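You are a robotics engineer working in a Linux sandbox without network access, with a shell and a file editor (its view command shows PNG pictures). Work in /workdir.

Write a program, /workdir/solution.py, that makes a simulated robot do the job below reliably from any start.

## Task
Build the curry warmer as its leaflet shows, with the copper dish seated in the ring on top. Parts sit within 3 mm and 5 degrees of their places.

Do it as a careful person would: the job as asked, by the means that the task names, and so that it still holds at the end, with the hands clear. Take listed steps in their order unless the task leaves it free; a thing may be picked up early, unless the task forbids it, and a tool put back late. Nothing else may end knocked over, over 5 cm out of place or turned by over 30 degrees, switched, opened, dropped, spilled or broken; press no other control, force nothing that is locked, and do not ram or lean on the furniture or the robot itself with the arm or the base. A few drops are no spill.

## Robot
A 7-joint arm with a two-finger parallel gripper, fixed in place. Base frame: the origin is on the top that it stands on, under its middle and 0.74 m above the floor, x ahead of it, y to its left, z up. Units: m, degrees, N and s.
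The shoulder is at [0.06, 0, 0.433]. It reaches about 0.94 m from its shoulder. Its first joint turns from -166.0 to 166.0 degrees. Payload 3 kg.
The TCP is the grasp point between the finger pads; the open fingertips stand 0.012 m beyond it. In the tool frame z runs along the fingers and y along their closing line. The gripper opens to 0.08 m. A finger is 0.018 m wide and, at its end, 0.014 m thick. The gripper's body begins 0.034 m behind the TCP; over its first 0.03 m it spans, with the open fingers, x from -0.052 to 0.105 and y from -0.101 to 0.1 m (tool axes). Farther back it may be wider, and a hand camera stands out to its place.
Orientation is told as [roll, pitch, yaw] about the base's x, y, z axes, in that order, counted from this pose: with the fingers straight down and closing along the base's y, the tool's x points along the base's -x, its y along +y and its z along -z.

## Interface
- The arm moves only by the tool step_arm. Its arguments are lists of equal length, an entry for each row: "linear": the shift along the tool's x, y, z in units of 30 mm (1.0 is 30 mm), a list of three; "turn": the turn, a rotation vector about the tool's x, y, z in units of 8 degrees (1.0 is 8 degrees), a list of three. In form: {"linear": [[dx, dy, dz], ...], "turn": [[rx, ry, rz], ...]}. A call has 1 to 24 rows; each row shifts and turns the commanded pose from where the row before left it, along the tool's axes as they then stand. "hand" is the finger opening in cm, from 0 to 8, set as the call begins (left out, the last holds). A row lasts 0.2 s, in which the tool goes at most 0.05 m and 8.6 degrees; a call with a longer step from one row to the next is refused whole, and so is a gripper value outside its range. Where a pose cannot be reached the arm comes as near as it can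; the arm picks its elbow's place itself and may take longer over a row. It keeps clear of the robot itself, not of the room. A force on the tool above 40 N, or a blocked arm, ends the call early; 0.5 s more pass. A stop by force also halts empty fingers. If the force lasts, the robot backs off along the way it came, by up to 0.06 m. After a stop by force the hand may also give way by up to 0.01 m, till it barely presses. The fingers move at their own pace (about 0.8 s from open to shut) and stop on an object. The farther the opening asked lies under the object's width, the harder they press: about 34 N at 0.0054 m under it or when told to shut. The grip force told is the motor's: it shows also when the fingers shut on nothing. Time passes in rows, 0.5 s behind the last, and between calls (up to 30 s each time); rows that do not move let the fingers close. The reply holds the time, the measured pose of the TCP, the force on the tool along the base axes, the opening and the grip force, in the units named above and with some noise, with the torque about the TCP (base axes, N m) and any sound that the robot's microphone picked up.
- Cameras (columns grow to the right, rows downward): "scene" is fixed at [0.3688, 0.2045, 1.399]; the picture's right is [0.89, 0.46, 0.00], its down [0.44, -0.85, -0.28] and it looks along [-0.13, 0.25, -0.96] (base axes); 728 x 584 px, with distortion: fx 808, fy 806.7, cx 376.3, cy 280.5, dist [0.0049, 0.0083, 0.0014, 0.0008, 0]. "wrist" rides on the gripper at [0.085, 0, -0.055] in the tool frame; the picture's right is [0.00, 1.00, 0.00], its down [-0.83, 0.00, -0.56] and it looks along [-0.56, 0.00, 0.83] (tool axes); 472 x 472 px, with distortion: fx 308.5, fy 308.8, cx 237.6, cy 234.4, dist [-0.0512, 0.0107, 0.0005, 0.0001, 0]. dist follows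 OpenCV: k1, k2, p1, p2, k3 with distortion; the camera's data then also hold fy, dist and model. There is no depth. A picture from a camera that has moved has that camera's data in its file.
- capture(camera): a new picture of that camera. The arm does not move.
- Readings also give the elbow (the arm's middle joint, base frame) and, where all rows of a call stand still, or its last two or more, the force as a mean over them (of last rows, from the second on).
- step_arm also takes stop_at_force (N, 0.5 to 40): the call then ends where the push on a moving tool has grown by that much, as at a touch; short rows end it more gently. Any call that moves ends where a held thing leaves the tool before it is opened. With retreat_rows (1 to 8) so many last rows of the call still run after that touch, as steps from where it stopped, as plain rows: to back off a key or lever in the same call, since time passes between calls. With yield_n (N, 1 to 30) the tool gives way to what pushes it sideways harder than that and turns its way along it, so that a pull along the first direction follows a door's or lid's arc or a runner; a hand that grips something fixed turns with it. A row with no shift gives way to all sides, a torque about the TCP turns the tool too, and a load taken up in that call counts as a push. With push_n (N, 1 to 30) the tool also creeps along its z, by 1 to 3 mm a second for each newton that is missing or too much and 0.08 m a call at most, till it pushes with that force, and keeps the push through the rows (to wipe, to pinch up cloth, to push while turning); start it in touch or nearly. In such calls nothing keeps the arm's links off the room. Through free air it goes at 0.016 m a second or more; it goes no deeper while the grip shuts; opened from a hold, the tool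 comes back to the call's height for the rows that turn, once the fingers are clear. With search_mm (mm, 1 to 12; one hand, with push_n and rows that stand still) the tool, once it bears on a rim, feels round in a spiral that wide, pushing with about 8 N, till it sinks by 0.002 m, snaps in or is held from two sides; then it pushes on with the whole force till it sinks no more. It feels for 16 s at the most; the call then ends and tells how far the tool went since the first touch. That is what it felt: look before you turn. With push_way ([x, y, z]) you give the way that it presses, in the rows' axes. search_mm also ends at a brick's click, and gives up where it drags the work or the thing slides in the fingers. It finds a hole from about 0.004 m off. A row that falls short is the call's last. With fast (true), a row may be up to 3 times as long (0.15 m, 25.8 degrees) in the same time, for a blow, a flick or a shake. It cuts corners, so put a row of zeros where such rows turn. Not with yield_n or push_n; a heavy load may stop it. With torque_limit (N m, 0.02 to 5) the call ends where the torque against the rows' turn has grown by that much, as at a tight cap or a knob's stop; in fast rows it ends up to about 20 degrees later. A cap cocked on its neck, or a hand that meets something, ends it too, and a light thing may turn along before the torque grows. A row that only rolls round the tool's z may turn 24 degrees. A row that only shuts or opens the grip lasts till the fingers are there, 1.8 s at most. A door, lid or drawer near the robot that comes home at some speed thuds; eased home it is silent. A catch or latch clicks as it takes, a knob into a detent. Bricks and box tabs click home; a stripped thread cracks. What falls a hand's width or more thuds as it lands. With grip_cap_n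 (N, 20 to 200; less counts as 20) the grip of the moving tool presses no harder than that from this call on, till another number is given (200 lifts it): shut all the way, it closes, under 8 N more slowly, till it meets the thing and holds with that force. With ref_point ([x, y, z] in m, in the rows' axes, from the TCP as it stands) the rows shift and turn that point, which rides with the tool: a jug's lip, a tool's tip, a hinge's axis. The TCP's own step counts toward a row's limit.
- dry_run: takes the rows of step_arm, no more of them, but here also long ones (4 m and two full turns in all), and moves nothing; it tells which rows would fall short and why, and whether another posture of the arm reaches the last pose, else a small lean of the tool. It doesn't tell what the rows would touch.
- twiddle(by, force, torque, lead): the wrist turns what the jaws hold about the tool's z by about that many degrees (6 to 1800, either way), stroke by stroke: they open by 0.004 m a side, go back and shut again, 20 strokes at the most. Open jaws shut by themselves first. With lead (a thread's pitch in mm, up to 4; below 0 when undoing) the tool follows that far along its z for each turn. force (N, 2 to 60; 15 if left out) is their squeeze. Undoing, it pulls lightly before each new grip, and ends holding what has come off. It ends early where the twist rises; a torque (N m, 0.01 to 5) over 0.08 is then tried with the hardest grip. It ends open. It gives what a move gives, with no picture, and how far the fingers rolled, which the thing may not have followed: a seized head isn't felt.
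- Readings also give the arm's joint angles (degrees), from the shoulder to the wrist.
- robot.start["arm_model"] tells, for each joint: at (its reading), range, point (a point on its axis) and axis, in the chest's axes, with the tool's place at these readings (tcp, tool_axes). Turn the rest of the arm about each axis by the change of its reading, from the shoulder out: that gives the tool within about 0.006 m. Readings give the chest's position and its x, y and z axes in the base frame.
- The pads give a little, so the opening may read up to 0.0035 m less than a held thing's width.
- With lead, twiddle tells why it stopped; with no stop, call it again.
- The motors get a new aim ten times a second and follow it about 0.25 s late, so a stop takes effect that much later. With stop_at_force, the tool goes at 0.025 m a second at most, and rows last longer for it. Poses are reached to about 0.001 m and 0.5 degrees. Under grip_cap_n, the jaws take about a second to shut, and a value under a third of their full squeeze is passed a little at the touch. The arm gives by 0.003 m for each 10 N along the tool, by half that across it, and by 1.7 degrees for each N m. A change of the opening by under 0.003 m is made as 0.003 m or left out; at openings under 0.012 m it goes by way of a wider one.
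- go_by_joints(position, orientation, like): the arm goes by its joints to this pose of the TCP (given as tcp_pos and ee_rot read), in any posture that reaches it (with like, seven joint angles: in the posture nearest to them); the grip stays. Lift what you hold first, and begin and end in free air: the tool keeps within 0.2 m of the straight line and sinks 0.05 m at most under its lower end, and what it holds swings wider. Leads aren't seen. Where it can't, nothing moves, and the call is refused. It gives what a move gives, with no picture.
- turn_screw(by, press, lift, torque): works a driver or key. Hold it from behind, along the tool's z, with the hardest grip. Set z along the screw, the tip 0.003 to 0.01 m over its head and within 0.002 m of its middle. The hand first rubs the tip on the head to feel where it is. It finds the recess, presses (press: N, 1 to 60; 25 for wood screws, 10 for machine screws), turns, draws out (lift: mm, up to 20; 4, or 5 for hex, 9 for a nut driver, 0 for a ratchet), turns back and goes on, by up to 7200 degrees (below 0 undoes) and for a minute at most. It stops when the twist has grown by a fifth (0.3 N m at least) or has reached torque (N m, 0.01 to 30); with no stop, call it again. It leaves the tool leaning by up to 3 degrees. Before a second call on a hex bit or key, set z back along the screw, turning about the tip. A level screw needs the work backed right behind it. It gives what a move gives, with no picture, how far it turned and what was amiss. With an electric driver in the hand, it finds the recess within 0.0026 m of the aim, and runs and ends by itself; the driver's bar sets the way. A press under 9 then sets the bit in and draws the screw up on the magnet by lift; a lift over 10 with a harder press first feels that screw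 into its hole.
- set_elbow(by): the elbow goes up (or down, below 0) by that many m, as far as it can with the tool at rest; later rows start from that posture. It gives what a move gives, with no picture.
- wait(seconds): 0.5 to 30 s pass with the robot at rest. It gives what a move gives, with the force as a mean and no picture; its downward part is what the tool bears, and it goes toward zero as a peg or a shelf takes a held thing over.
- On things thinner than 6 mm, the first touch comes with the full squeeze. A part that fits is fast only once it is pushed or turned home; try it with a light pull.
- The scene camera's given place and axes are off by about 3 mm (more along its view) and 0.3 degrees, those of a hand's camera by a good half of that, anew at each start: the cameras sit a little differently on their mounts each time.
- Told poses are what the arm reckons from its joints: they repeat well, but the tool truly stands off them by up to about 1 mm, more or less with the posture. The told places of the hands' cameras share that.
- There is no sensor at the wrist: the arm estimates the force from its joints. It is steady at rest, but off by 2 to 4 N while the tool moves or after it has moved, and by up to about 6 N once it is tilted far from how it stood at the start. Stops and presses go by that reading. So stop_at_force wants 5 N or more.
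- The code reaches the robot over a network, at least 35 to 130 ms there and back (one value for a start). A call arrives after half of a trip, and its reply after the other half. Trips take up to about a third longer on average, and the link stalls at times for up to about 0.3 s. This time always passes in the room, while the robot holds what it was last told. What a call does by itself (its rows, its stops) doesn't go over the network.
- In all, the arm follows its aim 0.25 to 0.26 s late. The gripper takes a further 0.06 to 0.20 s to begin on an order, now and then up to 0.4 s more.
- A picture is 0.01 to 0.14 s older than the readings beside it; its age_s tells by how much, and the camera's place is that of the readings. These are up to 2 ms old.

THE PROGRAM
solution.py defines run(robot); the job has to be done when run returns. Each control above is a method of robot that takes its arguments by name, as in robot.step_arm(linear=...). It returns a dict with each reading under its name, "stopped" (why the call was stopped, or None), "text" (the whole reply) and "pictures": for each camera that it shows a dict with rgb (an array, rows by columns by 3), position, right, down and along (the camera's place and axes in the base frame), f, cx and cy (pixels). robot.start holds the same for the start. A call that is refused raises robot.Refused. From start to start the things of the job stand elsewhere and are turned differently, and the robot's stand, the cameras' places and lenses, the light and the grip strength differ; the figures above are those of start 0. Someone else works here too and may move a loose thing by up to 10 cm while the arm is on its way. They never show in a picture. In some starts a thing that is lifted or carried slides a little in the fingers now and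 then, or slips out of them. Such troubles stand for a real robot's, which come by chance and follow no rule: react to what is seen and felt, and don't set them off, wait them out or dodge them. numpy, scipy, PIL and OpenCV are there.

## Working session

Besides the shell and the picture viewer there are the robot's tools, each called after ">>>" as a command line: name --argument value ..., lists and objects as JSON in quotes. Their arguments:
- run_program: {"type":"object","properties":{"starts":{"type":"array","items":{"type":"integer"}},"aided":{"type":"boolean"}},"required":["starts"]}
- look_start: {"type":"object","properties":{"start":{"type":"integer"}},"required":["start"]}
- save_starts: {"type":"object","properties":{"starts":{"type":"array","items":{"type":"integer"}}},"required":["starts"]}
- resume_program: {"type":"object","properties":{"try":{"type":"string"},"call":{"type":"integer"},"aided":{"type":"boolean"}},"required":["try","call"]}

Start 0 reads:
time_s: 0.0
tcp_pos: [0.4473, 0.1459, 0.3174]
ee_rot: [0.0, -0.1, 0.1]
contact_force: [0.0, 0.0, 0.0]
ft_torque: [0.0, 0.0, 0.0]
opening: 0.0799
grasp_force: 0.0
joint angles: [18.4, -12.7, 2.3, 151.7, 0.7, 41.0, 20.0]
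elbow: [0.069, 0.007, 0.759]
chest position: [-0.0001, 0.0, 0.4329]
chest axes: [[1.0, -0.0002, 0.0], [0.0002, 1.0, 0.0], [0.0, 0.0, 1.0]]
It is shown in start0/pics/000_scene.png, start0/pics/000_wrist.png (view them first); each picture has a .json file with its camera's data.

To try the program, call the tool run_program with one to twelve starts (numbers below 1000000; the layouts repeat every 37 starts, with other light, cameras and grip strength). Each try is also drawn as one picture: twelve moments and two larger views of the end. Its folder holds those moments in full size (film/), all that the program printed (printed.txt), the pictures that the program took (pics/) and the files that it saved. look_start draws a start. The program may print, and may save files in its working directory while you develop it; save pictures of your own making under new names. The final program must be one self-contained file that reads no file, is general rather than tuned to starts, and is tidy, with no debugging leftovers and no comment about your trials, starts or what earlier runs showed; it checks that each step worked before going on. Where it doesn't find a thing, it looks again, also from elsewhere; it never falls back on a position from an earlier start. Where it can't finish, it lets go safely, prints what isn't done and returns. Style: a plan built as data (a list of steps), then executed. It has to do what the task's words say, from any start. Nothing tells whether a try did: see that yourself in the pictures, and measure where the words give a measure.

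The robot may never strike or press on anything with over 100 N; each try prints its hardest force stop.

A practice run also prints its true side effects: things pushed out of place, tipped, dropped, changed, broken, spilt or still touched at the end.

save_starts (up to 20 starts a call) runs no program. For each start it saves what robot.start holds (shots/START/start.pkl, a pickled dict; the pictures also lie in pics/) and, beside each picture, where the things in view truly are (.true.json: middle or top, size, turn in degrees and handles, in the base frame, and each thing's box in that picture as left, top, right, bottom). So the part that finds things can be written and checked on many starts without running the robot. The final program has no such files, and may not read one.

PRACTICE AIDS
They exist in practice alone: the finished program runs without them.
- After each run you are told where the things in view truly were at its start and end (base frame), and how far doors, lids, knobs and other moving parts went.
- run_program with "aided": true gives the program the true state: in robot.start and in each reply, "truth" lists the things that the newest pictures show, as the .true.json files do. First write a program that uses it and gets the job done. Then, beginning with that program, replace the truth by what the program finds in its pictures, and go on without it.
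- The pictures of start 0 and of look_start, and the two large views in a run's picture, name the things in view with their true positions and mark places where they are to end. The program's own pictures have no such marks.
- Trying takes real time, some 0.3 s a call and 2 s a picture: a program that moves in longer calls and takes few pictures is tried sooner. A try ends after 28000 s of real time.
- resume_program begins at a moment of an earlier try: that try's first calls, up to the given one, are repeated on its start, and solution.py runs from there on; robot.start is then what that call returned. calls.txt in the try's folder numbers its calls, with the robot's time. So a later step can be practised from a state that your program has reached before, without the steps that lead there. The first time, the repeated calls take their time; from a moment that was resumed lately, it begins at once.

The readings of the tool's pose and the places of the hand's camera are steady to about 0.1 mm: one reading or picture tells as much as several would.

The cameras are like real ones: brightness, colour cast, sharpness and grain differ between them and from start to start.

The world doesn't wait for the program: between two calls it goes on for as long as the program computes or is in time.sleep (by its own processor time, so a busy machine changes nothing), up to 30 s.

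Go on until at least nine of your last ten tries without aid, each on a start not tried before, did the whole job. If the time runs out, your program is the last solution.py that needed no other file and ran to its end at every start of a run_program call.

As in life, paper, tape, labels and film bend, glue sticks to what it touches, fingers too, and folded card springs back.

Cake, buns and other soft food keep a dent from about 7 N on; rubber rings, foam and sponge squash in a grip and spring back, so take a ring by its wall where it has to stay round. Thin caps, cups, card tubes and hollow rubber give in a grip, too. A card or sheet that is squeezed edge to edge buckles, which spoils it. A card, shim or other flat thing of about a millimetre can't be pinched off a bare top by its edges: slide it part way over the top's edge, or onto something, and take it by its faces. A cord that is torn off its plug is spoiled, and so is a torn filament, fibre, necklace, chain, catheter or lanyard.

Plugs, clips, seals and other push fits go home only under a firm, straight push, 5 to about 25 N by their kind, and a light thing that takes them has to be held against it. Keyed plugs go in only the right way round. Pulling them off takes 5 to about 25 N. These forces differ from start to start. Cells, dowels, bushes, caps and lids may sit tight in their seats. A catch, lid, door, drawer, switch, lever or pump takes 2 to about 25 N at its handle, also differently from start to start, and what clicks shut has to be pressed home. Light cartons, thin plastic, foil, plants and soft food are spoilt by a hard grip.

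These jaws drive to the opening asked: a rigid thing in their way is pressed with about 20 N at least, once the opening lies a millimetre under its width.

```bash
cd /workdir; ls -laR . | head -50; cat start0/pics/*.json; nproc; free -g
```

```text
.:
total 16
drwxr-xr-x  4 agent agent 4096 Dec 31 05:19 .
drwxr-xr-x 22 root  root  4096 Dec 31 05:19 ..
drwxr-xr-x  2 agent agent 4096 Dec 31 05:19 pics
drwxr-xr-x  3 agent agent 4096 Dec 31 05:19 start0

./pics:
total 8
drwxr-xr-x 2 agent agent 4096 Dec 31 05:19 .
drwxr-xr-x 4 agent agent 4096 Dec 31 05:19 ..

./start0:
total 12
drwxr-xr-x 3 agent agent 4096 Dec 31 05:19 .
drwxr-xr-x 4 agent agent 4096 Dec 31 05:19 ..
drwxr-xr-x 2 agent agent 4096 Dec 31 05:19 pics

./start0/pics:
total 912
drwxr-xr-x 2 agent agent   4096 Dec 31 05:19 .
drwxr-xr-x 3 agent agent   4096 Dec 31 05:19 ..
-rw-r--r-- 1 agent agent    272 Jan  1  1970 000_scene.json
-rw-r--r-- 1 agent agent 602316 Jan  1  1970 000_scene.png
-rw-r--r-- 1 agent agent    273 Jan  1  1970 000_wrist.json
-rw-r--r-- 1 agent agent 309624 Jan  1  1970 000_wrist.png
{"position": [0.3688, 0.2045, 1.399], "right": [0.8899, 0.4562, 0.0], "down": [0.4382, -0.8547, -0.2784], "along": [-0.127, 0.2478, -0.9605], "f": 808.0, "cx": 376.3, "cy": 280.5, "fy": 806.7, "dist": [0.0049, 0.0083, 0.0014, 0.0008, 0], "model": "radial", "age_s": 0.024}{"position": [0.3609, 0.1463, 0.3726], "right": [-0.0029, 1.0, -0.0005], "down": [0.8255, 0.0027, 0.5644], "along": [0.5644, 0.0013, -0.8255], "f": 308.5, "cx": 237.6, "cy": 234.4, "fy": 308.8, "dist": [-0.0512, 0.0107, 0.0005, 0.0001, 0], "model": "radial", "age_s": 0.03}2
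               total        used        free      shared  buff/cache   available
Mem:               3           0           3           0           0           3
Swap:              0           0           0
```

View /workdir/start0/pics/000_scene.png

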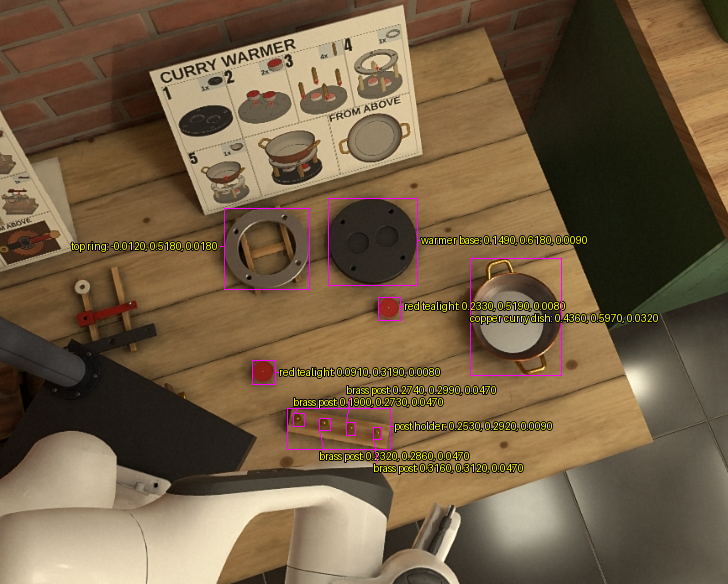

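View /workdir/start0/pics/000_wrist.png

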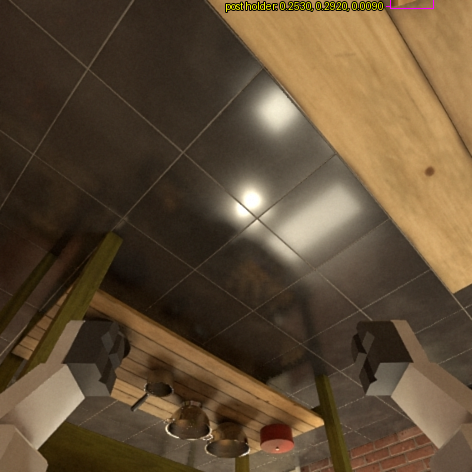

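>>> save_starts --starts '[0,1,2,3,4,5,6,7,8,9,10,11,12,13,14,15,16,17,18,19]'

```text
shots/0: start.pkl, pics/000_scene.true.json, pics/000_wrist.true.json
shots/1: start.pkl, pics/000_scene.true.json, pics/000_wrist.true.json
shots/2: start.pkl, pics/000_scene.true.json, pics/000_wrist.true.json
shots/3: start.pkl, pics/000_scene.true.json, pics/000_wrist.true.json
shots/4: start.pkl, pics/000_scene.true.json, pics/000_wrist.true.json
shots/5: start.pkl, pics/000_scene.true.json, pics/000_wrist.true.json
shots/6: start.pkl, pics/000_scene.true.json, pics/000_wrist.true.json
shots/7: start.pkl, pics/000_scene.true.json, pics/000_wrist.true.json
shots/8: start.pkl, pics/000_scene.true.json, pics/000_wrist.true.json
shots/9: start.pkl, pics/000_scene.true.json, pics/000_wrist.true.json
shots/10: start.pkl, pics/000_scene.true.json, pics/000_wrist.true.json
shots/11: start.pkl, pics/000_scene.true.json, pics/000_wrist.true.json
shots/12: start.pkl, pics/000_scene.true.json, pics/000_wrist.true.json
shots/13: start.pkl, pics/000_scene.true.json, pics/000_wrist.true.json
shots/14: start.pkl, pics/000_scene.true.json, pics/000_wrist.true.json
shots/15: start.pkl, pics/000_scene.true.json, pics/000_wrist.true.json
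shots/16: start.pkl, pics/000_scene.true.json, pics/000_wrist.true.json
shots/17: start.pkl, pics/000_scene.true.json, pics/000_wrist.true.json
shots/18: start.pkl, pics/000_scene.true.json, pics/000_wrist.true.json
shots/19: start.pkl, pics/000_scene.true.json, pics/000_wrist.true.json
```

```bash
cd /workdir; python3 -c "
from PIL import Image
im=Image.open('start0/pics/000_scene.png').crop((140,0,440,300)).resize((1200,1200),Image.LANCZOS); im.save('/tmp/a.png')"; ls -R shots | head -30; cat shots/0/pics/*.true.json; python3 -c "import cv2,scipy,numpy,sys;print(cv2.__version__,scipy.__version__,numpy.__version__,sys.version)"; pip list 2>/dev/null
```

```text
shots:
0
1
10
11
12
13
14
15
16
17
18
19
2
3
4
5
6
7
8
9

shots/0:
pics
start.pkl

shots/0/pics:
000_scene.json
000_scene.png
000_scene.true.json
{"time_s": 0.0, "things": [{"name": "warmer base", "centre": [0.149, 0.618, 0.009], "size": [0.16, 0.16, 0.018], "yaw": -140.0, "tilt": 0, "foot_top_z": [0.0, 0.018], "box": [328, 198, 417, 285]}, {"name": "brass post", "centre": [0.19, 0.273, 0.047], "size": [0.014, 0.014, 0.073], "yaw": 17.0, "tilt": 0, "foot_top_z": [0.011, 0.084], "box": [293, 413, 304, 426]}, {"name": "brass post", "centre": [0.232, 0.286, 0.047], "size": [0.014, 0.014, 0.073], "yaw": 17.0, "tilt": 0, "foot_top_z": [0.011, 0.084], "box": [319, 418, 330, 430]}, {"name": "brass post", "centre": [0.274, 0.299, 0.047], "size": [0.014, 0.014, 0.073], "yaw": 17.0, "tilt": 0, "foot_top_z": [0.011, 0.084], "box": [346, 422, 355, 435]}, {"name": "brass post", "centre": [0.316, 0.312, 0.047], "size": [0.014, 0.014, 0.073], "yaw": 17.0, "tilt": 0, "foot_top_z": [0.011, 0.084], "box": [373, 427, 381, 439]}, {"name": "red tealight", "centre": [0.091, 0.319, 0.008], "size": [0.038, 0.037, 0.016], "yaw": 134.0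, "tilt": 0, "foot_top_z": [0.0, 0.017], "box": [252, 360, 275, 384]}, {"name": "red tealight", "centre": [0.233, 0.519, 0.008], "size": [0.038, 0.037, 0.016], "yaw": -69.0, "tilt": 0, "foot_top_z": [0.0, 0.017], "box": [378, 297, 400, 320]}, {"name": "top ring", "centre": [-0.012, 0.518, 0.018], "size": [0.152, 0.152, 0.008], "yaw": 44.0, "tilt": 0, "foot_top_z": [0.014, 0.022], "box": [224, 208, 309, 289]}, {"name": "copper curry dish", "centre": [0.436, 0.597, 0.032], "size": [0.211, 0.152, 0.065], "yaw": -46.0, "tilt": 0, "foot_top_z": [0.0, 0.065], "box": [470, 258, 561, 375]}, {"name": "post holder", "centre": [0.253, 0.292, 0.009], "size": [0.17, 0.04, 0.018], "yaw": 17.0, "tilt": 0, "foot_top_z": [0.0, 0.018], "box": [287, 408, 390, 449]}]}{"time_s": 0.0, "things": [{"name": "warmer base", "centre": [0.149, 0.618, 0.009], "size": [0.16, 0.16, 0.018], "yaw": -140.0, "tilt": 0, "foot_top_z": [0.0, 0.018]}, {"name": "brass post", "centre": [0.19, 0.273, 0.047], "size": [0.014, 0.014, 0.073], "yaw": 17.0, "tilt": 0, "foot_top_z": [0.011, 0.084]}, {"name": "brass post", "centre": [0.232, 0.286, 0.047], "size": [0.014, 0.014, 0.073], "yaw": 17.0, "tilt": 0, "foot_top_z": [0.011, 0.084]}, {"name": "brass post", "centre": [0.274, 0.299, 0.047], "size": [0.014, 0.014, 0.073], "yaw": 17.0, "tilt": 0, "foot_top_z": [0.011, 0.084]}, {"name": "brass post", "centre": [0.316, 0.312, 0.047], "size": [0.014, 0.014, 0.073], "yaw": 17.0, "tilt": 0, "foot_top_z": [0.011, 0.084]}, {"name": "red tealight", "centre": [0.091, 0.319, 0.008], "size": [0.038, 0.037, 0.016], "yaw": 134.0, "tilt": 0, "foot_top_z": [0.0, 0.017]}, {"name": "red tealight", "centre": [0.233, 0.519, 0.008], "size": [0.038, 0.037, 0.016], "yaw": -69.0, "tilt": 0, "foot_top_z": [0.0, 0.017]}, {"name": "top ring", "centre":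 [-0.012, 0.518, 0.018], "size": [0.152, 0.152, 0.008], "yaw": 44.0, "tilt": 0, "foot_top_z": [0.014, 0.022]}, {"name": "copper curry dish", "centre": [0.436, 0.597, 0.032], "size": [0.211, 0.152, 0.065], "yaw": -46.0, "tilt": 0, "foot_top_z": [0.0, 0.065]}, {"name": "post holder", "centre": [0.253, 0.292, 0.009], "size": [0.17, 0.04, 0.018], "yaw": 17.0, "tilt": 0, "foot_top_z": [0.0, 0.018], "box": [390, -7, 433, 8]}]}4.12.0 1.16.1 2.3.5 3.13.15 (main, Aug  5 2026, 12:25:43) [GCC 15.3.0]
```

View /tmp/a.png

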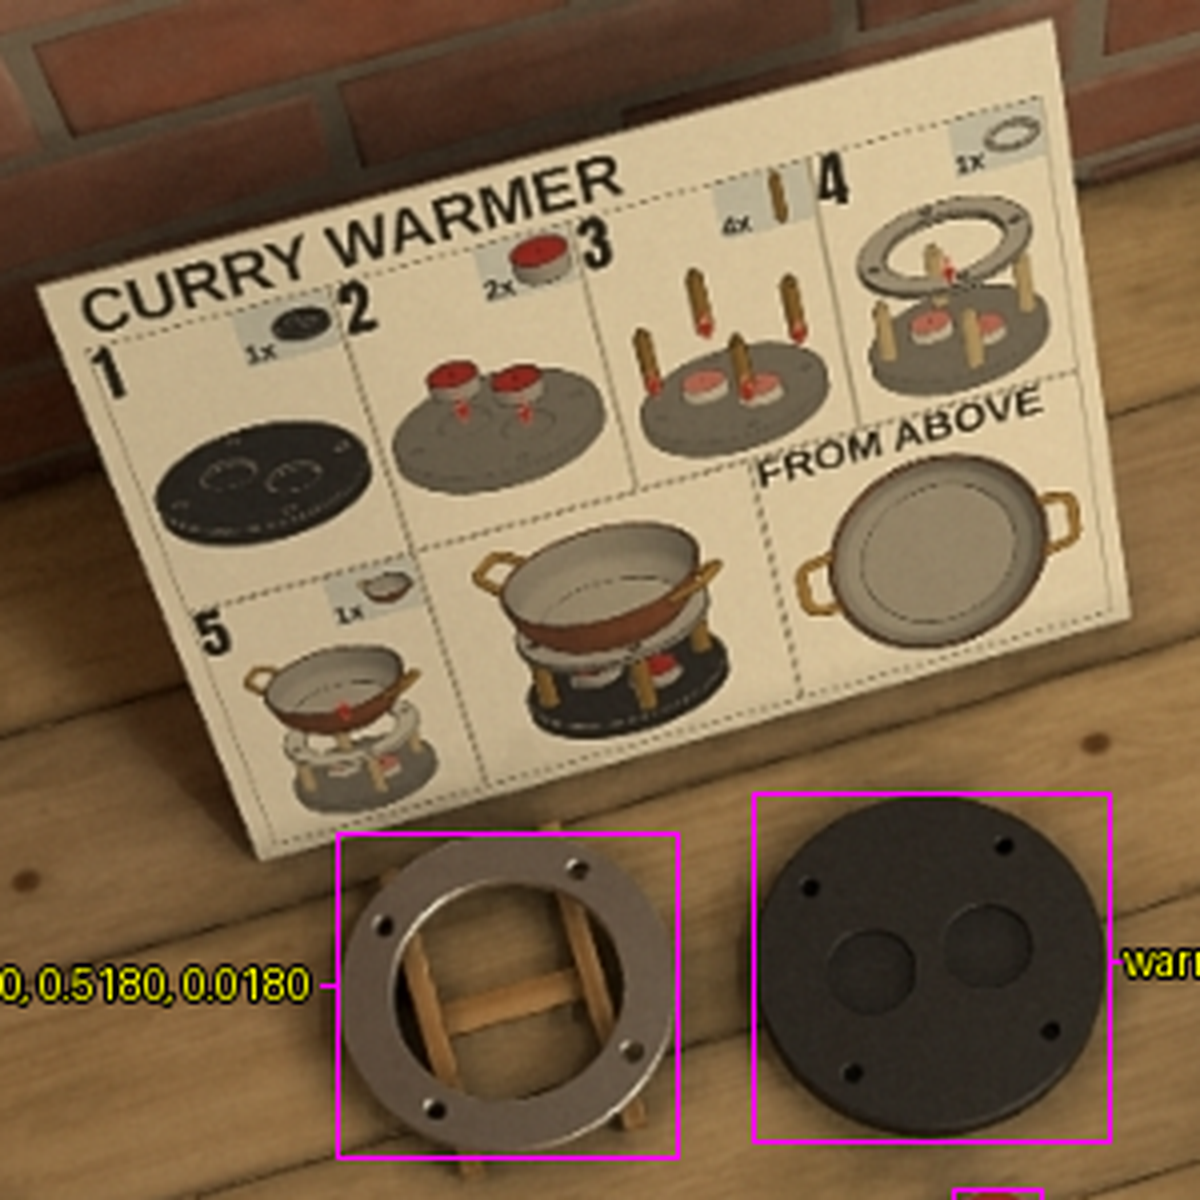

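>>> save_starts --starts '[20,21,22,23,24,25,26,27,28,29,30,31,32,33,34,35,36]'

```text
shots/20: start.pkl, pics/000_scene.true.json, pics/000_wrist.true.json
shots/21: start.pkl, pics/000_scene.true.json, pics/000_wrist.true.json
shots/22: start.pkl, pics/000_scene.true.json, pics/000_wrist.true.json
shots/23: start.pkl, pics/000_scene.true.json, pics/000_wrist.true.json
shots/24: start.pkl, pics/000_scene.true.json, pics/000_wrist.true.json
shots/25: start.pkl, pics/000_scene.true.json, pics/000_wrist.true.json
shots/26: start.pkl, pics/000_scene.true.json, pics/000_wrist.true.json
shots/27: start.pkl, pics/000_scene.true.json, pics/000_wrist.true.json
shots/28: start.pkl, pics/000_scene.true.json, pics/000_wrist.true.json
shots/29: start.pkl, pics/000_scene.true.json, pics/000_wrist.true.json
shots/30: start.pkl, pics/000_scene.true.json, pics/000_wrist.true.json
shots/31: start.pkl, pics/000_scene.true.json, pics/000_wrist.true.json
shots/32: start.pkl, pics/000_scene.true.json, pics/000_wrist.true.json
shots/33: start.pkl, pics/000_scene.true.json, pics/000_wrist.true.json
shots/34: start.pkl, pics/000_scene.true.json, pics/000_wrist.true.json
shots/35: start.pkl, pics/000_scene.true.json, pics/000_wrist.true.json
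shots/36: start.pkl, pics/000_scene.true.json, pics/000_wrist.true.json
```

```bash
cd /workdir; cat > /tmp/m.py <<'E'
import pickle,json,numpy as np
from PIL import Image
s=pickle.load(open('shots/0/start.pkl','rb'))
for k,v in s.items():
    if k!='pictures': print(k,':',v)
print({k:(v if k!='rgb' else v.shape) for k,v in s['pictures']['scene'].items()})
for g in range(7):
    W=Image.new('RGB',(728*3,584*2))
    for i in range(6):
        n=g*6+i
        if n>36: break
        s=pickle.load(open(f'shots/{n}/start.pkl','rb'))
        W.paste(Image.fromarray(s['pictures']['scene']['rgb']),((i%3)*728,(i//3)*584))
    W.save(f'/tmp/g{g}.png')
for n in range(37):
    s=pickle.load(open(f'shots/{n}/start.pkl','rb'))
    t=json.load(open(f'shots/{n}/pics/000_scene.true.json'))
    c=s['pictures']['scene']
    print(n,s['tcp_pos'],s['ee_rot'],c['position'],c['along'],c['f'],c['rgb'].shape,s['pictures']['wrist']['rgb'].shape,s['pictures']['wrist']['f'])
    if n<8:
      for th in t['things']: print('    ',th['name'],th['centre'],th['size'],th['yaw'],th['foot_top_z'])
E
python3 /tmp/m.py
```

```text
stopped : None
text : time_s: 0.0
tcp_pos: [0.4473, 0.1459, 0.3174]
ee_rot: [0.0, -0.1, 0.1]
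contact_force: [0.0, 0.0, 0.0]
ft_torque: [0.0, 0.0, 0.0]
opening: 0.0799
grasp_force: 0.0
joint angles: [18.4, -12.7, 2.3, 151.7, 0.7, 41.0, 20.0]
elbow: [0.069, 0.007, 0.759]
chest position: [-0.0001, 0.0, 0.4329]
chest axes: [[1.0, -0.0002, 0.0], [0.0002, 1.0, 0.0], [0.0, 0.0, 1.0]]
time_s : 0.0
tcp_pos : [0.4473, 0.1459, 0.3174]
ee_rot : [0.0, -0.1, 0.1]
contact_force : [0.0, 0.0, 0.0]
ft_torque : [0.0, 0.0, 0.0]
opening : 0.0799
grasp_force : 0.0
joint angles : [18.4, -12.7, 2.3, 151.7, 0.7, 41.0, 20.0]
elbow : [0.069, 0.007, 0.759]
chest position : [-0.0001, 0.0, 0.4329]
chest axes : [[1.0, -0.0002, 0.0], [0.0002, 1.0, 0.0], [0.0, 0.0, 1.0]]
arm_model : {'at': [18.43, -12.73, 2.31, 151.66, 0.71, 40.96, 20.02], 'range': [[-164.0, 164.0], [-99.0, 99.0], [-164.0, 164.0], [6.0, 174.0], [-164.0, 164.0], [-33.0, 179.0], [-209.0, 119.0]], 'point': [[0.06, 0.0, 0.0], [0.06, 0.0, 0.0], [-0.0061, -0.022, 0.3083], [0.0692, 0.0066, 0.3264], [0.3641, 0.1157, 0.0911], [0.3641, 0.1157, 0.0911], [0.4469, 0.146, -0.0157]], 'axis': [[0.0, 0.0, 1.0], [-0.3161, 0.9487, 0.0], [-0.2091, -0.0697, 0.9754], [-0.3532, 0.9355, -0.0089], [0.617, 0.2258, -0.7539], [-0.3444, 0.9388, -0.0008], [0.002, -0.0001, -1.0]], 'slides': [False, False, False, False, False, False, False], 'tcp': [0.4471, 0.146, -0.1157], 'tool_axes': [[-1.0, -0.0022, -0.002], [-0.0022, 1.0, -0.0001], [0.002, -0.0001, -1.0]]}
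{'position': array([0.3688, 0.2045, 1.399 ]), 'right': array([0.8899, 0.4562, 0.    ]), 'down': array([ 0.4382, -0.8547, -0.2784]), 'along': array([-0.127 ,  0.2478, -0.9605]), 'f': 808.0, 'cx': 376.3, 'cy': 280.5, 'fy': 806.7, 'dist': array([0.0049, 0.0083, 0.0014, 0.0008, 0.    ]), 'model': 'radial', 'age_s': 0.024, 'rgb': (584, 728, 3)}
0 [0.4473, 0.1459, 0.3174] [0.0, -0.1, 0.1] [0.3688 0.2045 1.399 ] [-0.127   0.2478 -0.9605] 808.0 (584, 728, 3) (472, 472, 3) 308.5
     warmer base [0.149, 0.618, 0.009] [0.16, 0.16, 0.018] -140.0 [0.0, 0.018]
     brass post [0.19, 0.273, 0.047] [0.014, 0.014, 0.073] 17.0 [0.011, 0.084]
     brass post [0.232, 0.286, 0.047] [0.014, 0.014, 0.073] 17.0 [0.011, 0.084]
     brass post [0.274, 0.299, 0.047] [0.014, 0.014, 0.073] 17.0 [0.011, 0.084]
     brass post [0.316, 0.312, 0.047] [0.014, 0.014, 0.073] 17.0 [0.011, 0.084]
     red tealight [0.091, 0.319, 0.008] [0.038, 0.037, 0.016] 134.0 [0.0, 0.017]
     red tealight [0.233, 0.519, 0.008] [0.038, 0.037, 0.016] -69.0 [0.0, 0.017]
     top ring [-0.012, 0.518, 0.018] [0.152, 0.152, 0.008] 44.0 [0.014, 0.022]
     copper curry dish [0.436, 0.597, 0.032] [0.211, 0.152, 0.065] -46.0 [0.0, 0.065]
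     post holder [0.253, 0.292, 0.009] [0.17, 0.04, 0.018] 17.0 [0.0, 0.018]
1 [0.0315, 0.3823, 0.3241] [-0.1, 0.0, -0.1] [0.5432 0.2422 1.3866] [-0.2568  0.1534 -0.9542] 808.0 (584, 728, 3) (472, 472, 3) 308.5
     warmer base [0.304, 0.431, 0.009] [0.16, 0.16, 0.018] -133.0 [0.0, 0.018]
     brass post [-0.022, 0.266, 0.047] [0.014, 0.014, 0.073] 13.0 [0.011, 0.084]
     brass post [0.021, 0.276, 0.047] [0.014, 0.014, 0.073] 13.0 [0.011, 0.084]
     brass post [0.064, 0.286, 0.047] [0.014, 0.014, 0.073] 13.0 [0.011, 0.084]
     brass post [0.107, 0.296, 0.047] [0.014, 0.014, 0.073] 13.0 [0.011, 0.084]
     red tealight [0.07, 0.561, 0.008] [0.038, 0.037, 0.016] 145.0 [0.0, 0.017]
     red tealight [0.183, 0.526, 0.008] [0.038, 0.037, 0.016] -76.0 [0.0, 0.017]
     top ring [-0.083, 0.423, 0.018] [0.152, 0.152, 0.008] 11.0 [0.014, 0.022]
     copper curry dish [0.235, 0.722, 0.032] [0.211, 0.152, 0.065] 152.0 [0.0, 0.065]
     post holder [0.043, 0.281, 0.009] [0.17, 0.04, 0.018] 13.0 [0.0, 0.018]
     ring rest [-0.083, 0.423, 0.007] [0.085, 0.15, 0.014] 11.0 [0.0, 0.014]
     mill drawer [-0.086, 0.14, 0.018] [0.129, 0.056, 0.036] 45.0 [0.0, 0.037]
     bridge bar [-0.201, 0.209, 0.018] [0.152, 0.022, 0.008] 45.0 [0.014, 0.022]
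     red crank [-0.238, 0.25, 0.025] [0.103, 0.024, 0.022] 45.0 [0.014, 0.036]
     mill parts rest [-0.24, 0.248, 0.007] [0.07, 0.16, 0.014] 45.0 [0.0, 0.014]
2 [0.2958, -0.3847, 0.2431] [0.0, 0.0, -0.1] [-0.1223 -0.5033  1.3878] [ 0.2043  0.0294 -0.9785] 808.0 (584, 728, 3) (472, 472, 3) 308.5
     warmer base [0.174, -0.45, 0.009] [0.16, 0.16, 0.018] 82.0 [0.0, 0.018]
     brass post [0.026, -0.206, 0.047] [0.014, 0.014, 0.073] -89.0 [0.011, 0.084]
     brass post [0.027, -0.25, 0.047] [0.014, 0.014, 0.073] -89.0 [0.011, 0.084]
     brass post [0.028, -0.294, 0.047] [0.014, 0.014, 0.073] -89.0 [0.011, 0.084]
     brass post [0.028, -0.338, 0.047] [0.014, 0.014, 0.073] -89.0 [0.011, 0.084]
     red tealight [0.093, -0.206, 0.008] [0.038, 0.037, 0.016] -102.0 [0.0, 0.017]
     red tealight [0.31, -0.457, 0.008] [0.038, 0.037, 0.016] -164.0 [0.0, 0.017]
     top ring [0.358, -0.268, 0.018] [0.152, 0.152, 0.008] -88.0 [0.014, 0.022]
     copper curry dish [0.182, -0.675, 0.032] [0.211, 0.152, 0.065] 158.0 [0.0, 0.065]
     ring rest [0.358, -0.268, 0.007] [0.085, 0.15, 0.014] -88.0 [0.0, 0.014]
     curry warmer leaflet [0.565, -0.449, 0.133] [0.42, 0.193, 0.265] -91.0 [0.0, 0.265]
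     post holder [0.027, -0.272, 0.009] [0.17, 0.04, 0.018] -89.0 [0.0, 0.018]
3 [0.399, 0.2938, 0.2963] [0.0, 0.0, 0.1] [ 0.4966 -0.1732  1.3541] [-0.0451  0.2948 -0.9545] 808.0 (584, 728, 3) (472, 472, 3) 308.5
     warmer base [0.466, 0.386, 0.009] [0.16, 0.16, 0.018] -64.0 [0.0, 0.018]
     brass post [0.275, 0.219, 0.047] [0.014, 0.014, 0.073] 7.0 [0.011, 0.084]
     brass post [0.319, 0.225, 0.047] [0.014, 0.014, 0.073] 7.0 [0.011, 0.084]
     brass post [0.363, 0.23, 0.047] [0.014, 0.014, 0.073] 7.0 [0.011, 0.084]
     brass post [0.406, 0.235, 0.047] [0.014, 0.014, 0.073] 7.0 [0.011, 0.084]
     red tealight [0.087, 0.288, 0.008] [0.038, 0.037, 0.016] 174.0 [0.0, 0.017]
     red tealight [0.333, 0.089, 0.008] [0.038, 0.037, 0.016] 42.0 [0.0, 0.017]
     top ring [0.238, 0.379, 0.018] [0.152, 0.152, 0.008] 4.0 [0.014, 0.022]
     copper curry dish [0.683, 0.292, 0.032] [0.211, 0.152, 0.065] 89.0 [0.0, 0.065]
     post holder [0.341, 0.227, 0.009] [0.17, 0.04, 0.018] 7.0 [0.0, 0.018]
     ring rest [0.238, 0.379, 0.007] [0.085, 0.15, 0.014] 4.0 [0.0, 0.014]
     curry warmer leaflet [0.45, 0.629, 0.133] [0.42, 0.193, 0.265] 0.0 [0.0, 0.265]
4 [-0.0124, 0.4335, 0.2667] [0.0, 0.0, 0.0] [0.361  0.5411 1.0401] [-0.1875 -0.0775 -0.9792] 670.4 (584, 728, 3) (472, 472, 3) 308.5
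     warmer base [0.202, 0.513, 0.009] [0.16, 0.16, 0.018] 14.0 [0.0, 0.018]
     brass post [0.033, 0.265, 0.047] [0.014, 0.014, 0.073] 42.0 [0.011, 0.084]
     brass post [0.066, 0.294, 0.047] [0.014, 0.014, 0.073] 42.0 [0.011, 0.084]
     brass post [0.099, 0.323, 0.047] [0.014, 0.014, 0.073] 42.0 [0.011, 0.084]
     brass post [0.132, 0.353, 0.047] [0.014, 0.014, 0.073] 42.0 [0.011, 0.084]
     red tealight [-0.026, 0.364, 0.008] [0.038, 0.037, 0.016] 164.0 [0.0, 0.017]
     red tealight [-0.008, 0.573, 0.008] [0.038, 0.037, 0.016] -174.0 [0.0, 0.017]
     top ring [-0.117, 0.462, 0.018] [0.152, 0.152, 0.008] 49.0 [0.014, 0.022]
     copper curry dish [0.327, 0.752, 0.032] [0.211, 0.152, 0.065] -33.0 [0.0, 0.065]
     ring rest [-0.117, 0.462, 0.007] [0.085, 0.15, 0.014] 49.0 [0.0, 0.014]
     post holder [0.082, 0.309, 0.009] [0.17, 0.04, 0.018] 42.0 [0.0, 0.018]
     mill drawer [-0.121, 0.176, 0.018] [0.129, 0.056, 0.036] 45.0 [0.0, 0.037]
     curry warmer leaflet [-0.105, 0.775, 0.133] [0.42, 0.193, 0.265] 47.0 [0.0, 0.265]
5 [0.001, 0.438, 0.2858] [0.0, -0.1, 0.0] [0.5804 0.4526 1.0256] [-0.3253 -0.0103 -0.9455] 679.5 (584, 728, 3) (472, 472, 3) 308.5
     warmer base [0.405, 0.455, 0.009] [0.16, 0.16, 0.018] 137.0 [0.0, 0.018]
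     brass post [0.208, 0.246, 0.047] [0.014, 0.014, 0.073] 73.0 [0.011, 0.084]
     brass post [0.221, 0.289, 0.047] [0.014, 0.014, 0.073] 73.0 [0.011, 0.084]
     brass post [0.234, 0.331, 0.047] [0.014, 0.014, 0.073] 73.0 [0.011, 0.084]
     brass post [0.247, 0.373, 0.047] [0.014, 0.014, 0.073] 73.0 [0.011, 0.084]
     red tealight [0.115, 0.691, 0.008] [0.038, 0.037, 0.016] 126.0 [0.0, 0.017]
     red tealight [0.169, 0.495, 0.008] [0.038, 0.037, 0.016] 63.0 [0.0, 0.017]
     top ring [-0.036, 0.45, 0.018] [0.152, 0.152, 0.008] 18.0 [0.014, 0.022]
     copper curry dish [0.307, 0.744, 0.032] [0.211, 0.152, 0.065] -43.0 [0.0, 0.065]
     ring rest [-0.036, 0.45, 0.007] [0.085, 0.15, 0.014] 18.0 [0.0, 0.014]
     bridge bar [-0.166, 0.244, 0.018] [0.152, 0.022, 0.008] 45.0 [0.014, 0.022]
     red crank [-0.203, 0.285, 0.025] [0.103, 0.024, 0.022] 45.0 [0.014, 0.036]
     mill parts rest [-0.205, 0.283, 0.007] [0.07, 0.16, 0.014] 45.0 [0.0, 0.014]
     post holder [0.228, 0.31, 0.009] [0.17, 0.04, 0.018] 73.0 [0.0, 0.018]
     mill drawer [-0.051, 0.176, 0.018] [0.129, 0.056, 0.036] 45.0 [0.0, 0.037]
     curry warmer leaflet [-0.013, 0.786, 0.133] [0.42, 0.193, 0.265] 45.0 [0.0, 0.265]
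6 [-0.196, 0.5003, 0.2893] [0.0, -0.2, 0.2] [0.4875 0.2734 1.0201] [-0.2647  0.2251 -0.9377] 692.6 (584, 728, 3) (472, 472, 3) 308.5
     warmer base [0.194, 0.513, 0.009] [0.16, 0.16, 0.018] 45.0 [0.0, 0.018]
     brass post [0.132, 0.283, 0.047] [0.014, 0.014, 0.073] 46.0 [0.011, 0.084]
     brass post [0.163, 0.315, 0.047] [0.014, 0.014, 0.073] 46.0 [0.011, 0.084]
     brass post [0.193, 0.346, 0.047] [0.014, 0.014, 0.073] 46.0 [0.011, 0.084]
     brass post [0.224, 0.378, 0.047] [0.014, 0.014, 0.073] 46.0 [0.011, 0.084]
     red tealight [0.07, 0.557, 0.008] [0.038, 0.037, 0.016] 40.0 [0.0, 0.017]
     red tealight [0.117, 0.644, 0.008] [0.038, 0.037, 0.016] 175.0 [0.0, 0.017]
     top ring [-0.026, 0.465, 0.018] [0.152, 0.152, 0.008] 47.0 [0.014, 0.022]
     copper curry dish [0.286, 0.713, 0.032] [0.211, 0.152, 0.065] 153.0 [0.0, 0.065]
     ring rest [-0.026, 0.465, 0.007] [0.085, 0.15, 0.014] 47.0 [0.0, 0.014]
     curry warmer leaflet [-0.062, 0.753, 0.133] [0.42, 0.193, 0.265] 43.0 [0.0, 0.265]
     nylon washer [-0.304, 0.269, 0.016] [0.026, 0.026, 0.004] 45.0 [0.014, 0.018]
     red crank [-0.238, 0.25, 0.025] [0.103, 0.024, 0.022] 45.0 [0.014, 0.036]
     mill parts rest [-0.24, 0.247, 0.007] [0.07, 0.16, 0.014] 45.0 [0.0, 0.014]
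     bridge bar [-0.202, 0.209, 0.018] [0.152, 0.022, 0.008] 45.0 [0.014, 0.022]
7 [0.1578, 0.5162, 0.2672] [0.0, 0.0, 0.0] [0.3767 0.4031 1.0318] [-0.2139  0.0335 -0.9763] 567.3 (584, 728, 3) (472, 472, 3) 308.5
     warmer base [0.305, 0.431, 0.009] [0.16, 0.16, 0.018] 114.0 [0.0, 0.018]
     brass post [0.055, 0.266, 0.047] [0.014, 0.014, 0.073] 24.0 [0.011, 0.084]
     brass post [0.096, 0.284, 0.047] [0.014, 0.014, 0.073] 24.0 [0.011, 0.084]
     brass post [0.136, 0.302, 0.047] [0.014, 0.014, 0.073] 24.0 [0.011, 0.084]
     brass post [0.176, 0.319, 0.047] [0.014, 0.014, 0.073] 24.0 [0.011, 0.084]
     red tealight [-0.098, 0.288, 0.008] [0.038, 0.037, 0.016] 134.0 [0.0, 0.017]
     red tealight [0.209, 0.552, 0.008] [0.038, 0.037, 0.016] 114.0 [0.0, 0.017]
     top ring [-0.005, 0.469, 0.018] [0.152, 0.152, 0.008] 68.0 [0.014, 0.022]
     copper curry dish [0.242, 0.703, 0.032] [0.211, 0.152, 0.065] 131.0 [0.0, 0.065]
     ring rest [-0.005, 0.469, 0.007] [0.085, 0.15, 0.014] 68.0 [0.0, 0.014]
     post holder [0.116, 0.293, 0.009] [0.17, 0.04, 0.018] 24.0 [0.0, 0.018]
     curry warmer leaflet [-0.135, 0.758, 0.133] [0.42, 0.193, 0.265] 45.0 [0.0, 0.265]
8 [0.213, 0.4502, 0.2399] [0.0, 0.0, 0.0] [0.9053 0.7713 0.7108] [-0.7232 -0.3155 -0.6144] 635.1 (584, 728, 3) (472, 472, 3) 308.5
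9 [0.1633, 0.506, 0.3465] [0.0, 0.0, 0.1] [0.4086 0.3903 1.3528] [-0.1653  0.1146 -0.9796] 808.0 (584, 728, 3) (472, 472, 3) 308.5
10 [0.457, -0.1624, 0.3142] [0.1, 0.0, -0.1] [0.4115 0.0103 1.0678] [ 0.2265  0.2184 -0.9492] 761.0 (584, 728, 3) (472, 472, 3) 308.5
11 [-0.1191, 0.412, 0.3406] [-0.1, 0.0, 0.1] [0.3999 0.403  1.0921] [-0.2059  0.0757 -0.9756] 690.4 (584, 728, 3) (472, 472, 3) 308.5
12 [0.264, 0.3335, 0.2922] [0.0, 0.0, -0.1] [0.5215 0.4775 1.0058] [-0.3396 -0.0489 -0.9393] 675.9 (584, 728, 3) (472, 472, 3) 308.5
13 [0.1345, 0.4697, 0.3223] [0.0, 0.0, -0.1] [0.4648 0.4473 1.0108] [-0.245  -0.0012 -0.9695] 640.7 (584, 728, 3) (472, 472, 3) 308.5
14 [0.479, 0.2799, 0.3139] [0.0, 0.1, -0.2] [ 0.4633 -0.3375  1.0915] [ 0.0257  0.1931 -0.9808] 654.9 (584, 728, 3) (472, 472, 3) 308.5
15 [0.477, 0.1451, 0.3181] [0.0, 0.0, 0.0] [ 0.2575 -0.4652  0.9699] [ 0.2631  0.2667 -0.9272] 652.2 (584, 728, 3) (472, 472, 3) 308.5
16 [-0.0841, -0.4994, 0.2458] [0.0, 0.0, 0.0] [ 0.0621 -0.2899  1.0599] [ 0.2598 -0.0645 -0.9635] 781.3 (584, 728, 3) (472, 472, 3) 308.5
17 [0.0738, -0.4894, 0.3145] [0.0, 0.0, -0.1] [-0.0491 -1.1598  0.6814] [ 0.3699  0.7121 -0.5968] 722.8 (584, 728, 3) (472, 472, 3) 308.5
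18 [0.4936, 0.1405, 0.2752] [0.0, -0.1, 0.0] [ 0.2701 -0.3136  0.9837] [ 0.2755  0.1466 -0.9501] 658.2 (584, 728, 3) (472, 472, 3) 308.5
19 [0.4494, 0.1198, 0.268] [-0.1, 0.1, 0.1] [1.1417 0.035  0.6073] [-0.7801  0.2519 -0.5727] 712.5 (584, 728, 3) (472, 472, 3) 308.5
20 [0.3666, 0.3531, 0.2435] [0.1, 0.0, -0.1] [0.5586 0.6171 1.0244] [-0.3104 -0.1469 -0.9392] 700.9 (584, 728, 3) (472, 472, 3) 308.5
21 [0.4186, 0.3002, 0.244] [0.0, 0.0, 0.0] [0.4979 0.8136 0.3429] [-0.2018 -0.9436 -0.2624] 763.3 (584, 728, 3) (472, 472, 3) 308.5
22 [0.2845, -0.4697, 0.3091] [-0.1, 0.0, -0.1] [-0.0476 -0.8019  1.0167] [ 0.2414  0.3524 -0.9042] 640.4 (584, 728, 3) (472, 472, 3) 308.5
23 [-0.0978, -0.4893, 0.3081] [0.0, 0.1, -0.1] [ 0.043  -0.6442  1.0189] [ 0.2015  0.3552 -0.9128] 714.6 (584, 728, 3) (472, 472, 3) 308.5
24 [0.4546, 0.2671, 0.3276] [0.0, 0.0, 0.0] [0.3654 0.4412 0.9936] [-0.2531 -0.0048 -0.9674] 735.1 (584, 728, 3) (472, 472, 3) 308.5
25 [0.2064, 0.346, 0.3162] [0.0, 0.1, -0.1] [0.7658 0.5292 0.8167] [-0.6628 -0.0516 -0.747 ] 703.7 (584, 728, 3) (472, 472, 3) 308.5
26 [0.4289, 0.2269, 0.3286] [0.0, 0.0, 0.0] [ 0.7489 -0.1668  1.3464] [-0.2936  0.2703 -0.9169] 808.0 (584, 728, 3) (472, 472, 3) 308.5
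27 [0.4818, 0.0558, 0.3047] [0.0, 0.0, 0.0] [0.8142 0.098  0.9946] [-0.3618  0.0935 -0.9276] 676.8 (584, 728, 3) (472, 472, 3) 308.5
28 [0.263, -0.4076, 0.24] [0.0, 0.0, 0.1] [ 0.5526 -0.4072  1.0282] [ 0.0232  0.2544 -0.9668] 692.5 (584, 728, 3) (472, 472, 3) 308.5
29 [0.3013, -0.4613, 0.3025] [0.0, 0.0, 0.0] [ 0.3556 -0.2397  1.07  ] [ 0.1615  0.1551 -0.9746] 808.0 (584, 728, 3) (472, 472, 3) 308.5
30 [0.4941, 0.1044, 0.3266] [0.0, -0.1, 0.0] [ 0.4597 -0.4257  1.0353] [ 0.0188  0.3143 -0.9491] 634.2 (584, 728, 3) (472, 472, 3) 308.5
31 [0.4851, 0.1874, 0.2736] [0.0, 0.0, -0.1] [0.6196 0.47   0.9883] [-0.4583  0.0306 -0.8883] 716.3 (584, 728, 3) (472, 472, 3) 308.5
32 [-0.052, -0.5015, 0.2657] [0.1, 0.0, -0.1] [ 0.0716 -0.7842  0.9787] [ 0.0854  0.3183 -0.9441] 659.0 (584, 728, 3) (472, 472, 3) 308.5
33 [0.0229, 0.4223, 0.3118] [0.0, 0.0, 0.0] [0.5715 0.4786 0.9879] [-0.3451  0.075  -0.9356] 622.6 (584, 728, 3) (472, 472, 3) 308.5
34 [0.452, -0.2372, 0.3054] [0.1, 0.1, 0.0] [-0.1055 -0.5572  0.9891] [ 0.3898  0.1229 -0.9127] 686.5 (584, 728, 3) (472, 472, 3) 308.5
35 [0.1377, 0.3745, 0.3406] [0.1, 0.2, -0.2] [0.5599 0.5051 1.0143] [-0.3871 -0.0379 -0.9213] 664.1 (584, 728, 3) (472, 472, 3) 308.5
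36 [0.2506, 0.387, 0.2934] [0.0, 0.0, 0.0] [-0.1146  1.1076  0.9893] [ 0.3029 -0.6671 -0.6806] 808.0 (584, 728, 3) (472, 472, 3) 308.5
```

View /tmp/g0.png

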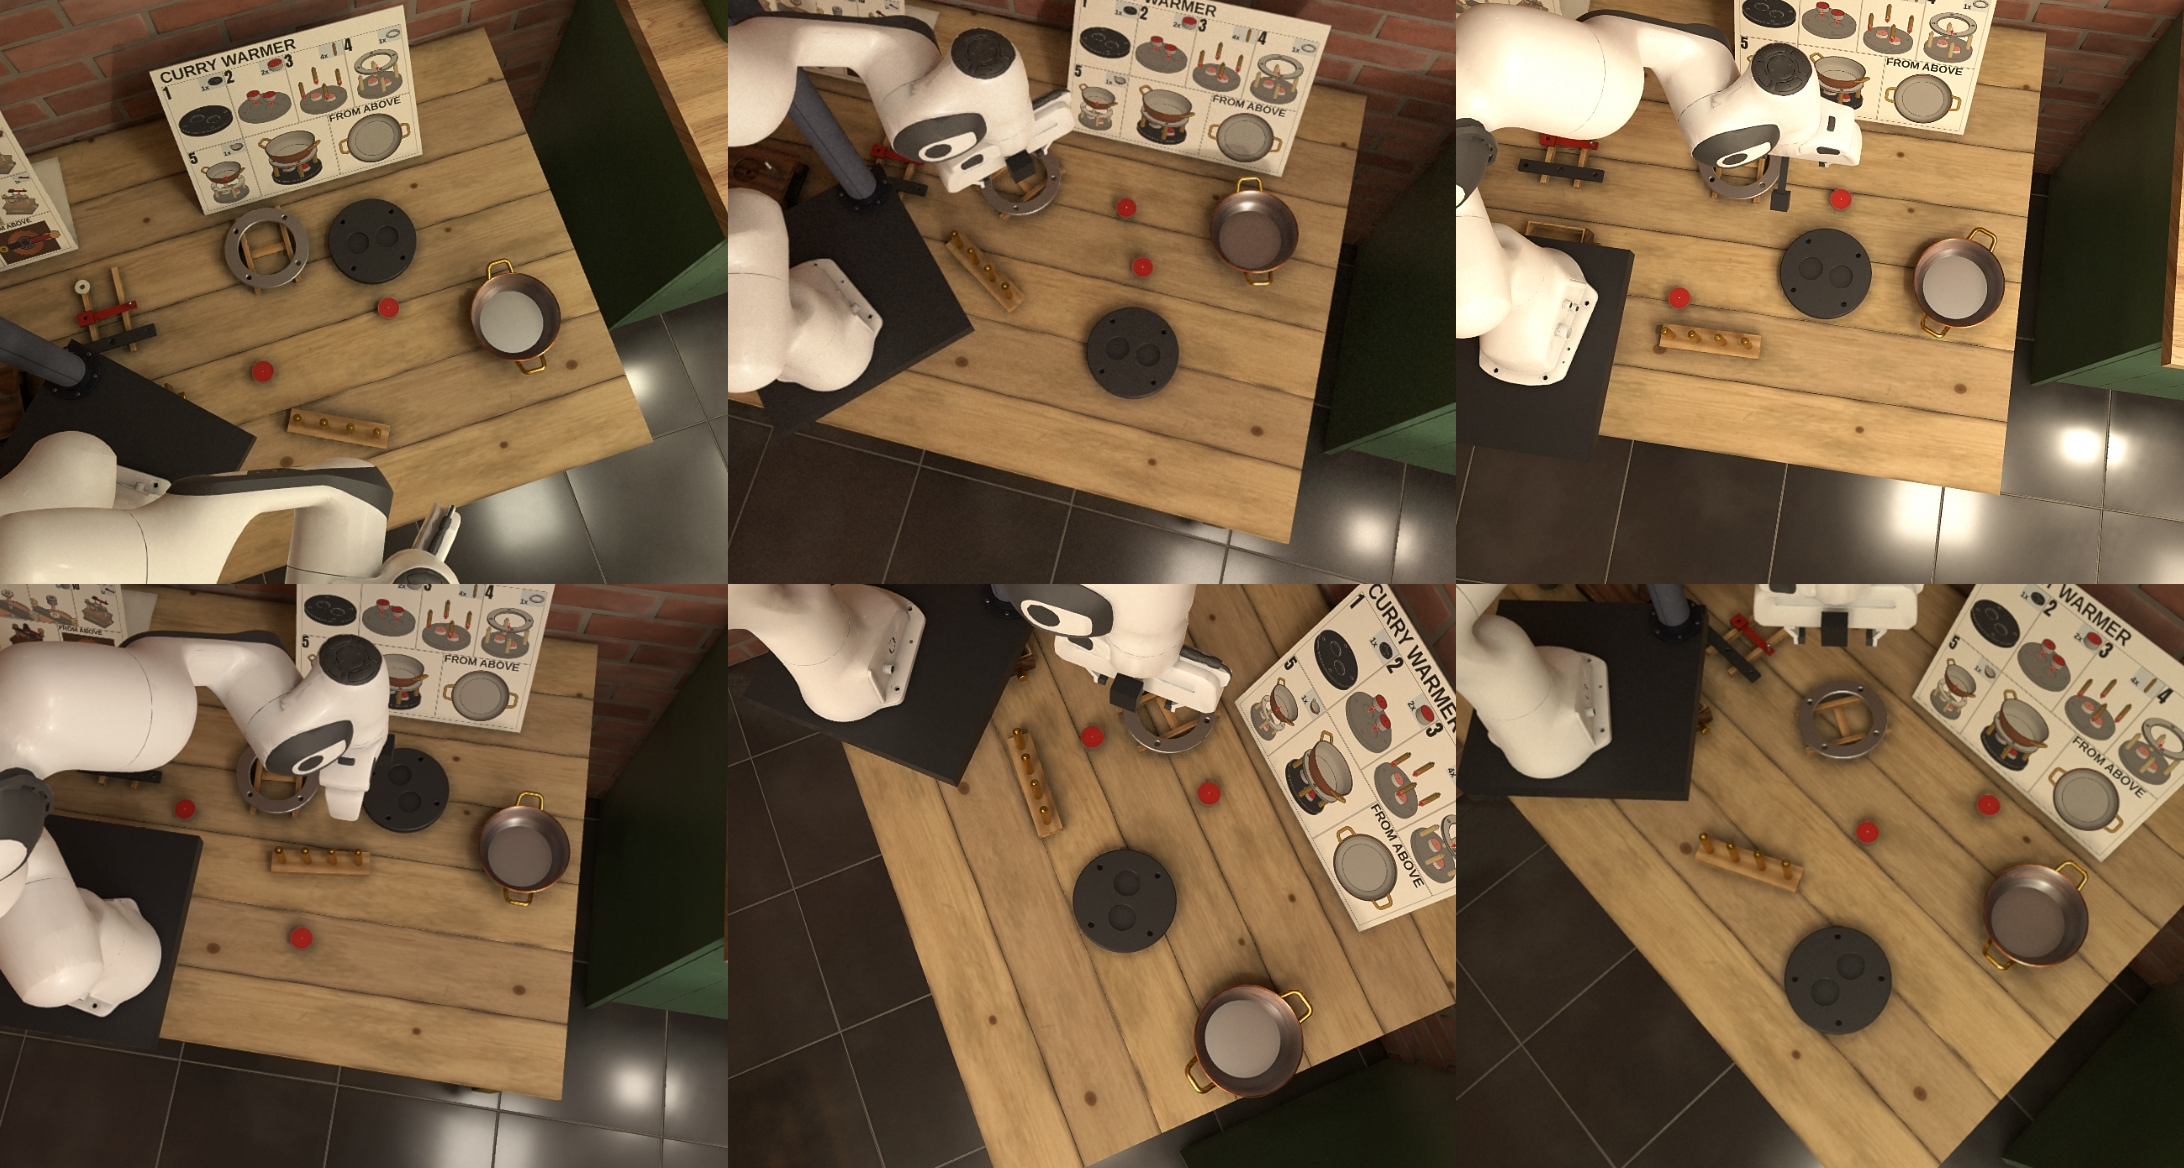

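```bash
cd /workdir; cat > /tmp/m.py <<'E'
import pickle,json,numpy as np
from PIL import Image
W=Image.new('RGB',(728*3,584*2))
for i,n in enumerate([8,17,19,21,25,36]):
    s=pickle.load(open(f'shots/{n}/start.pkl','rb'))
    W.paste(Image.fromarray(s['pictures']['scene']['rgb']),((i%3)*728,(i//3)*584))
W.save(f'/tmp/g.png')
W=Image.new('RGB',(472*4,472*2))
for i,n in enumerate([1,3,4,5,6,7,9,13]):
    s=pickle.load(open(f'shots/{n}/start.pkl','rb'))
    W.paste(Image.fromarray(s['pictures']['wrist']['rgb']),((i%4)*472,(i//4)*472))
W.save(f'/tmp/w.png')
names=set()
for n in range(37):
    t=json.load(open(f'shots/{n}/pics/000_scene.true.json'))['things']+json.load(open(f'shots/{n}/pics/000_wrist.true.json'))['things']
    d={}
    for th in t: 
        names.add((th['name'],tuple(th['size'])))
        d.setdefault(th['name'],[]).append(th)
    def f(th):
        c=np.array(th['centre'][:2])-[.06,0]
        return '%.2f@%4d/%4d'%(np.hypot(*c),np.degrees(np.arctan2(c[1],c[0])),th['yaw'])
    print('%2d'%n,'B',f(d['warmer base'][0]),'R',f(d['top ring'][0]),'D',f(d['copper curry dish'][0]),'T',f(d['red tealight'][0])[:9],f(d['red tealight'][1])[:9],'P',f(d['brass post'][0]),f(d['brass post'][3])[:9],'L',f(d['curry warmer leaflet'][0]) if 'curry warmer leaflet' in d else '')
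for n in sorted(names):print(n)
E
python3 /tmp/m.py
```

```text
 0 B 0.62@  81/-140 R 0.52@  97/  44 D 0.71@  57/ -46 T 0.32@  84 0.55@  71 P 0.30@  64/  17 0.40@  50 L 
 1 B 0.50@  60/-133 R 0.45@ 108/  11 D 0.74@  76/ 152 T 0.56@  88 0.54@  76 P 0.28@ 107/  13 0.30@  80 L 
 2 B 0.46@ -75/  82 R 0.40@ -41/ -88 D 0.69@ -79/ 158 T 0.21@ -80 0.52@ -61 P 0.21@ -99/ -89 0.34@ -95 L 0.68@ -41/ -91
 3 B 0.56@  43/ -64 R 0.42@  64/   4 D 0.69@  25/  89 T 0.29@  84 0.29@  18 P 0.31@  45/   7 0.42@  34 L 0.74@  58/   0
 4 B 0.53@  74/  14 R 0.49@ 110/  49 D 0.80@  70/ -33 T 0.37@ 103 0.58@  96 P 0.27@  95/  42 0.36@  78 L 0.79@ 102/  47
 5 B 0.57@  52/ 137 R 0.46@ 102/  18 D 0.78@  71/ -43 T 0.69@  85 0.51@  77 P 0.29@  58/  73 0.42@  63 L 0.79@  95/  45
 6 B 0.53@  75/  45 R 0.47@ 100/  47 D 0.75@  72/ 153 T 0.56@  88 0.65@  84 P 0.29@  75/  46 0.41@  66 L 0.76@  99/  43
 7 B 0.50@  60/ 114 R 0.47@  97/  68 D 0.73@  75/ 131 T 0.33@ 118 0.57@  74 P 0.27@  91/  24 0.34@  70 L 0.78@ 104/  45
 8 B 0.57@  82/  46 R 0.52@ 104/  47 D 0.76@  72/ 169 T 0.62@  95 0.32@  62 P 0.36@ 106/  22 0.40@  86 L Traceback (most recent call last):
  File "/tmp/m.py", line 23, in <module>
    print('%2d'%n,'B',f(d['warmer base'][0]),'R',f(d['top ring'][0]),'D',f(d['copper curry dish'][0]),'T',f(d['red tealight'][0])[:9],f(d['red tealight'][1])[:9],'P',f(d['brass post'][0]),f(d['brass post'][3])[:9],'L',f(d['curry warmer leaflet'][0]) if 'curry warmer leaflet' in d else '')
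                                                   ~^^^^^^^^^^^^
KeyError: 'top ring'
```

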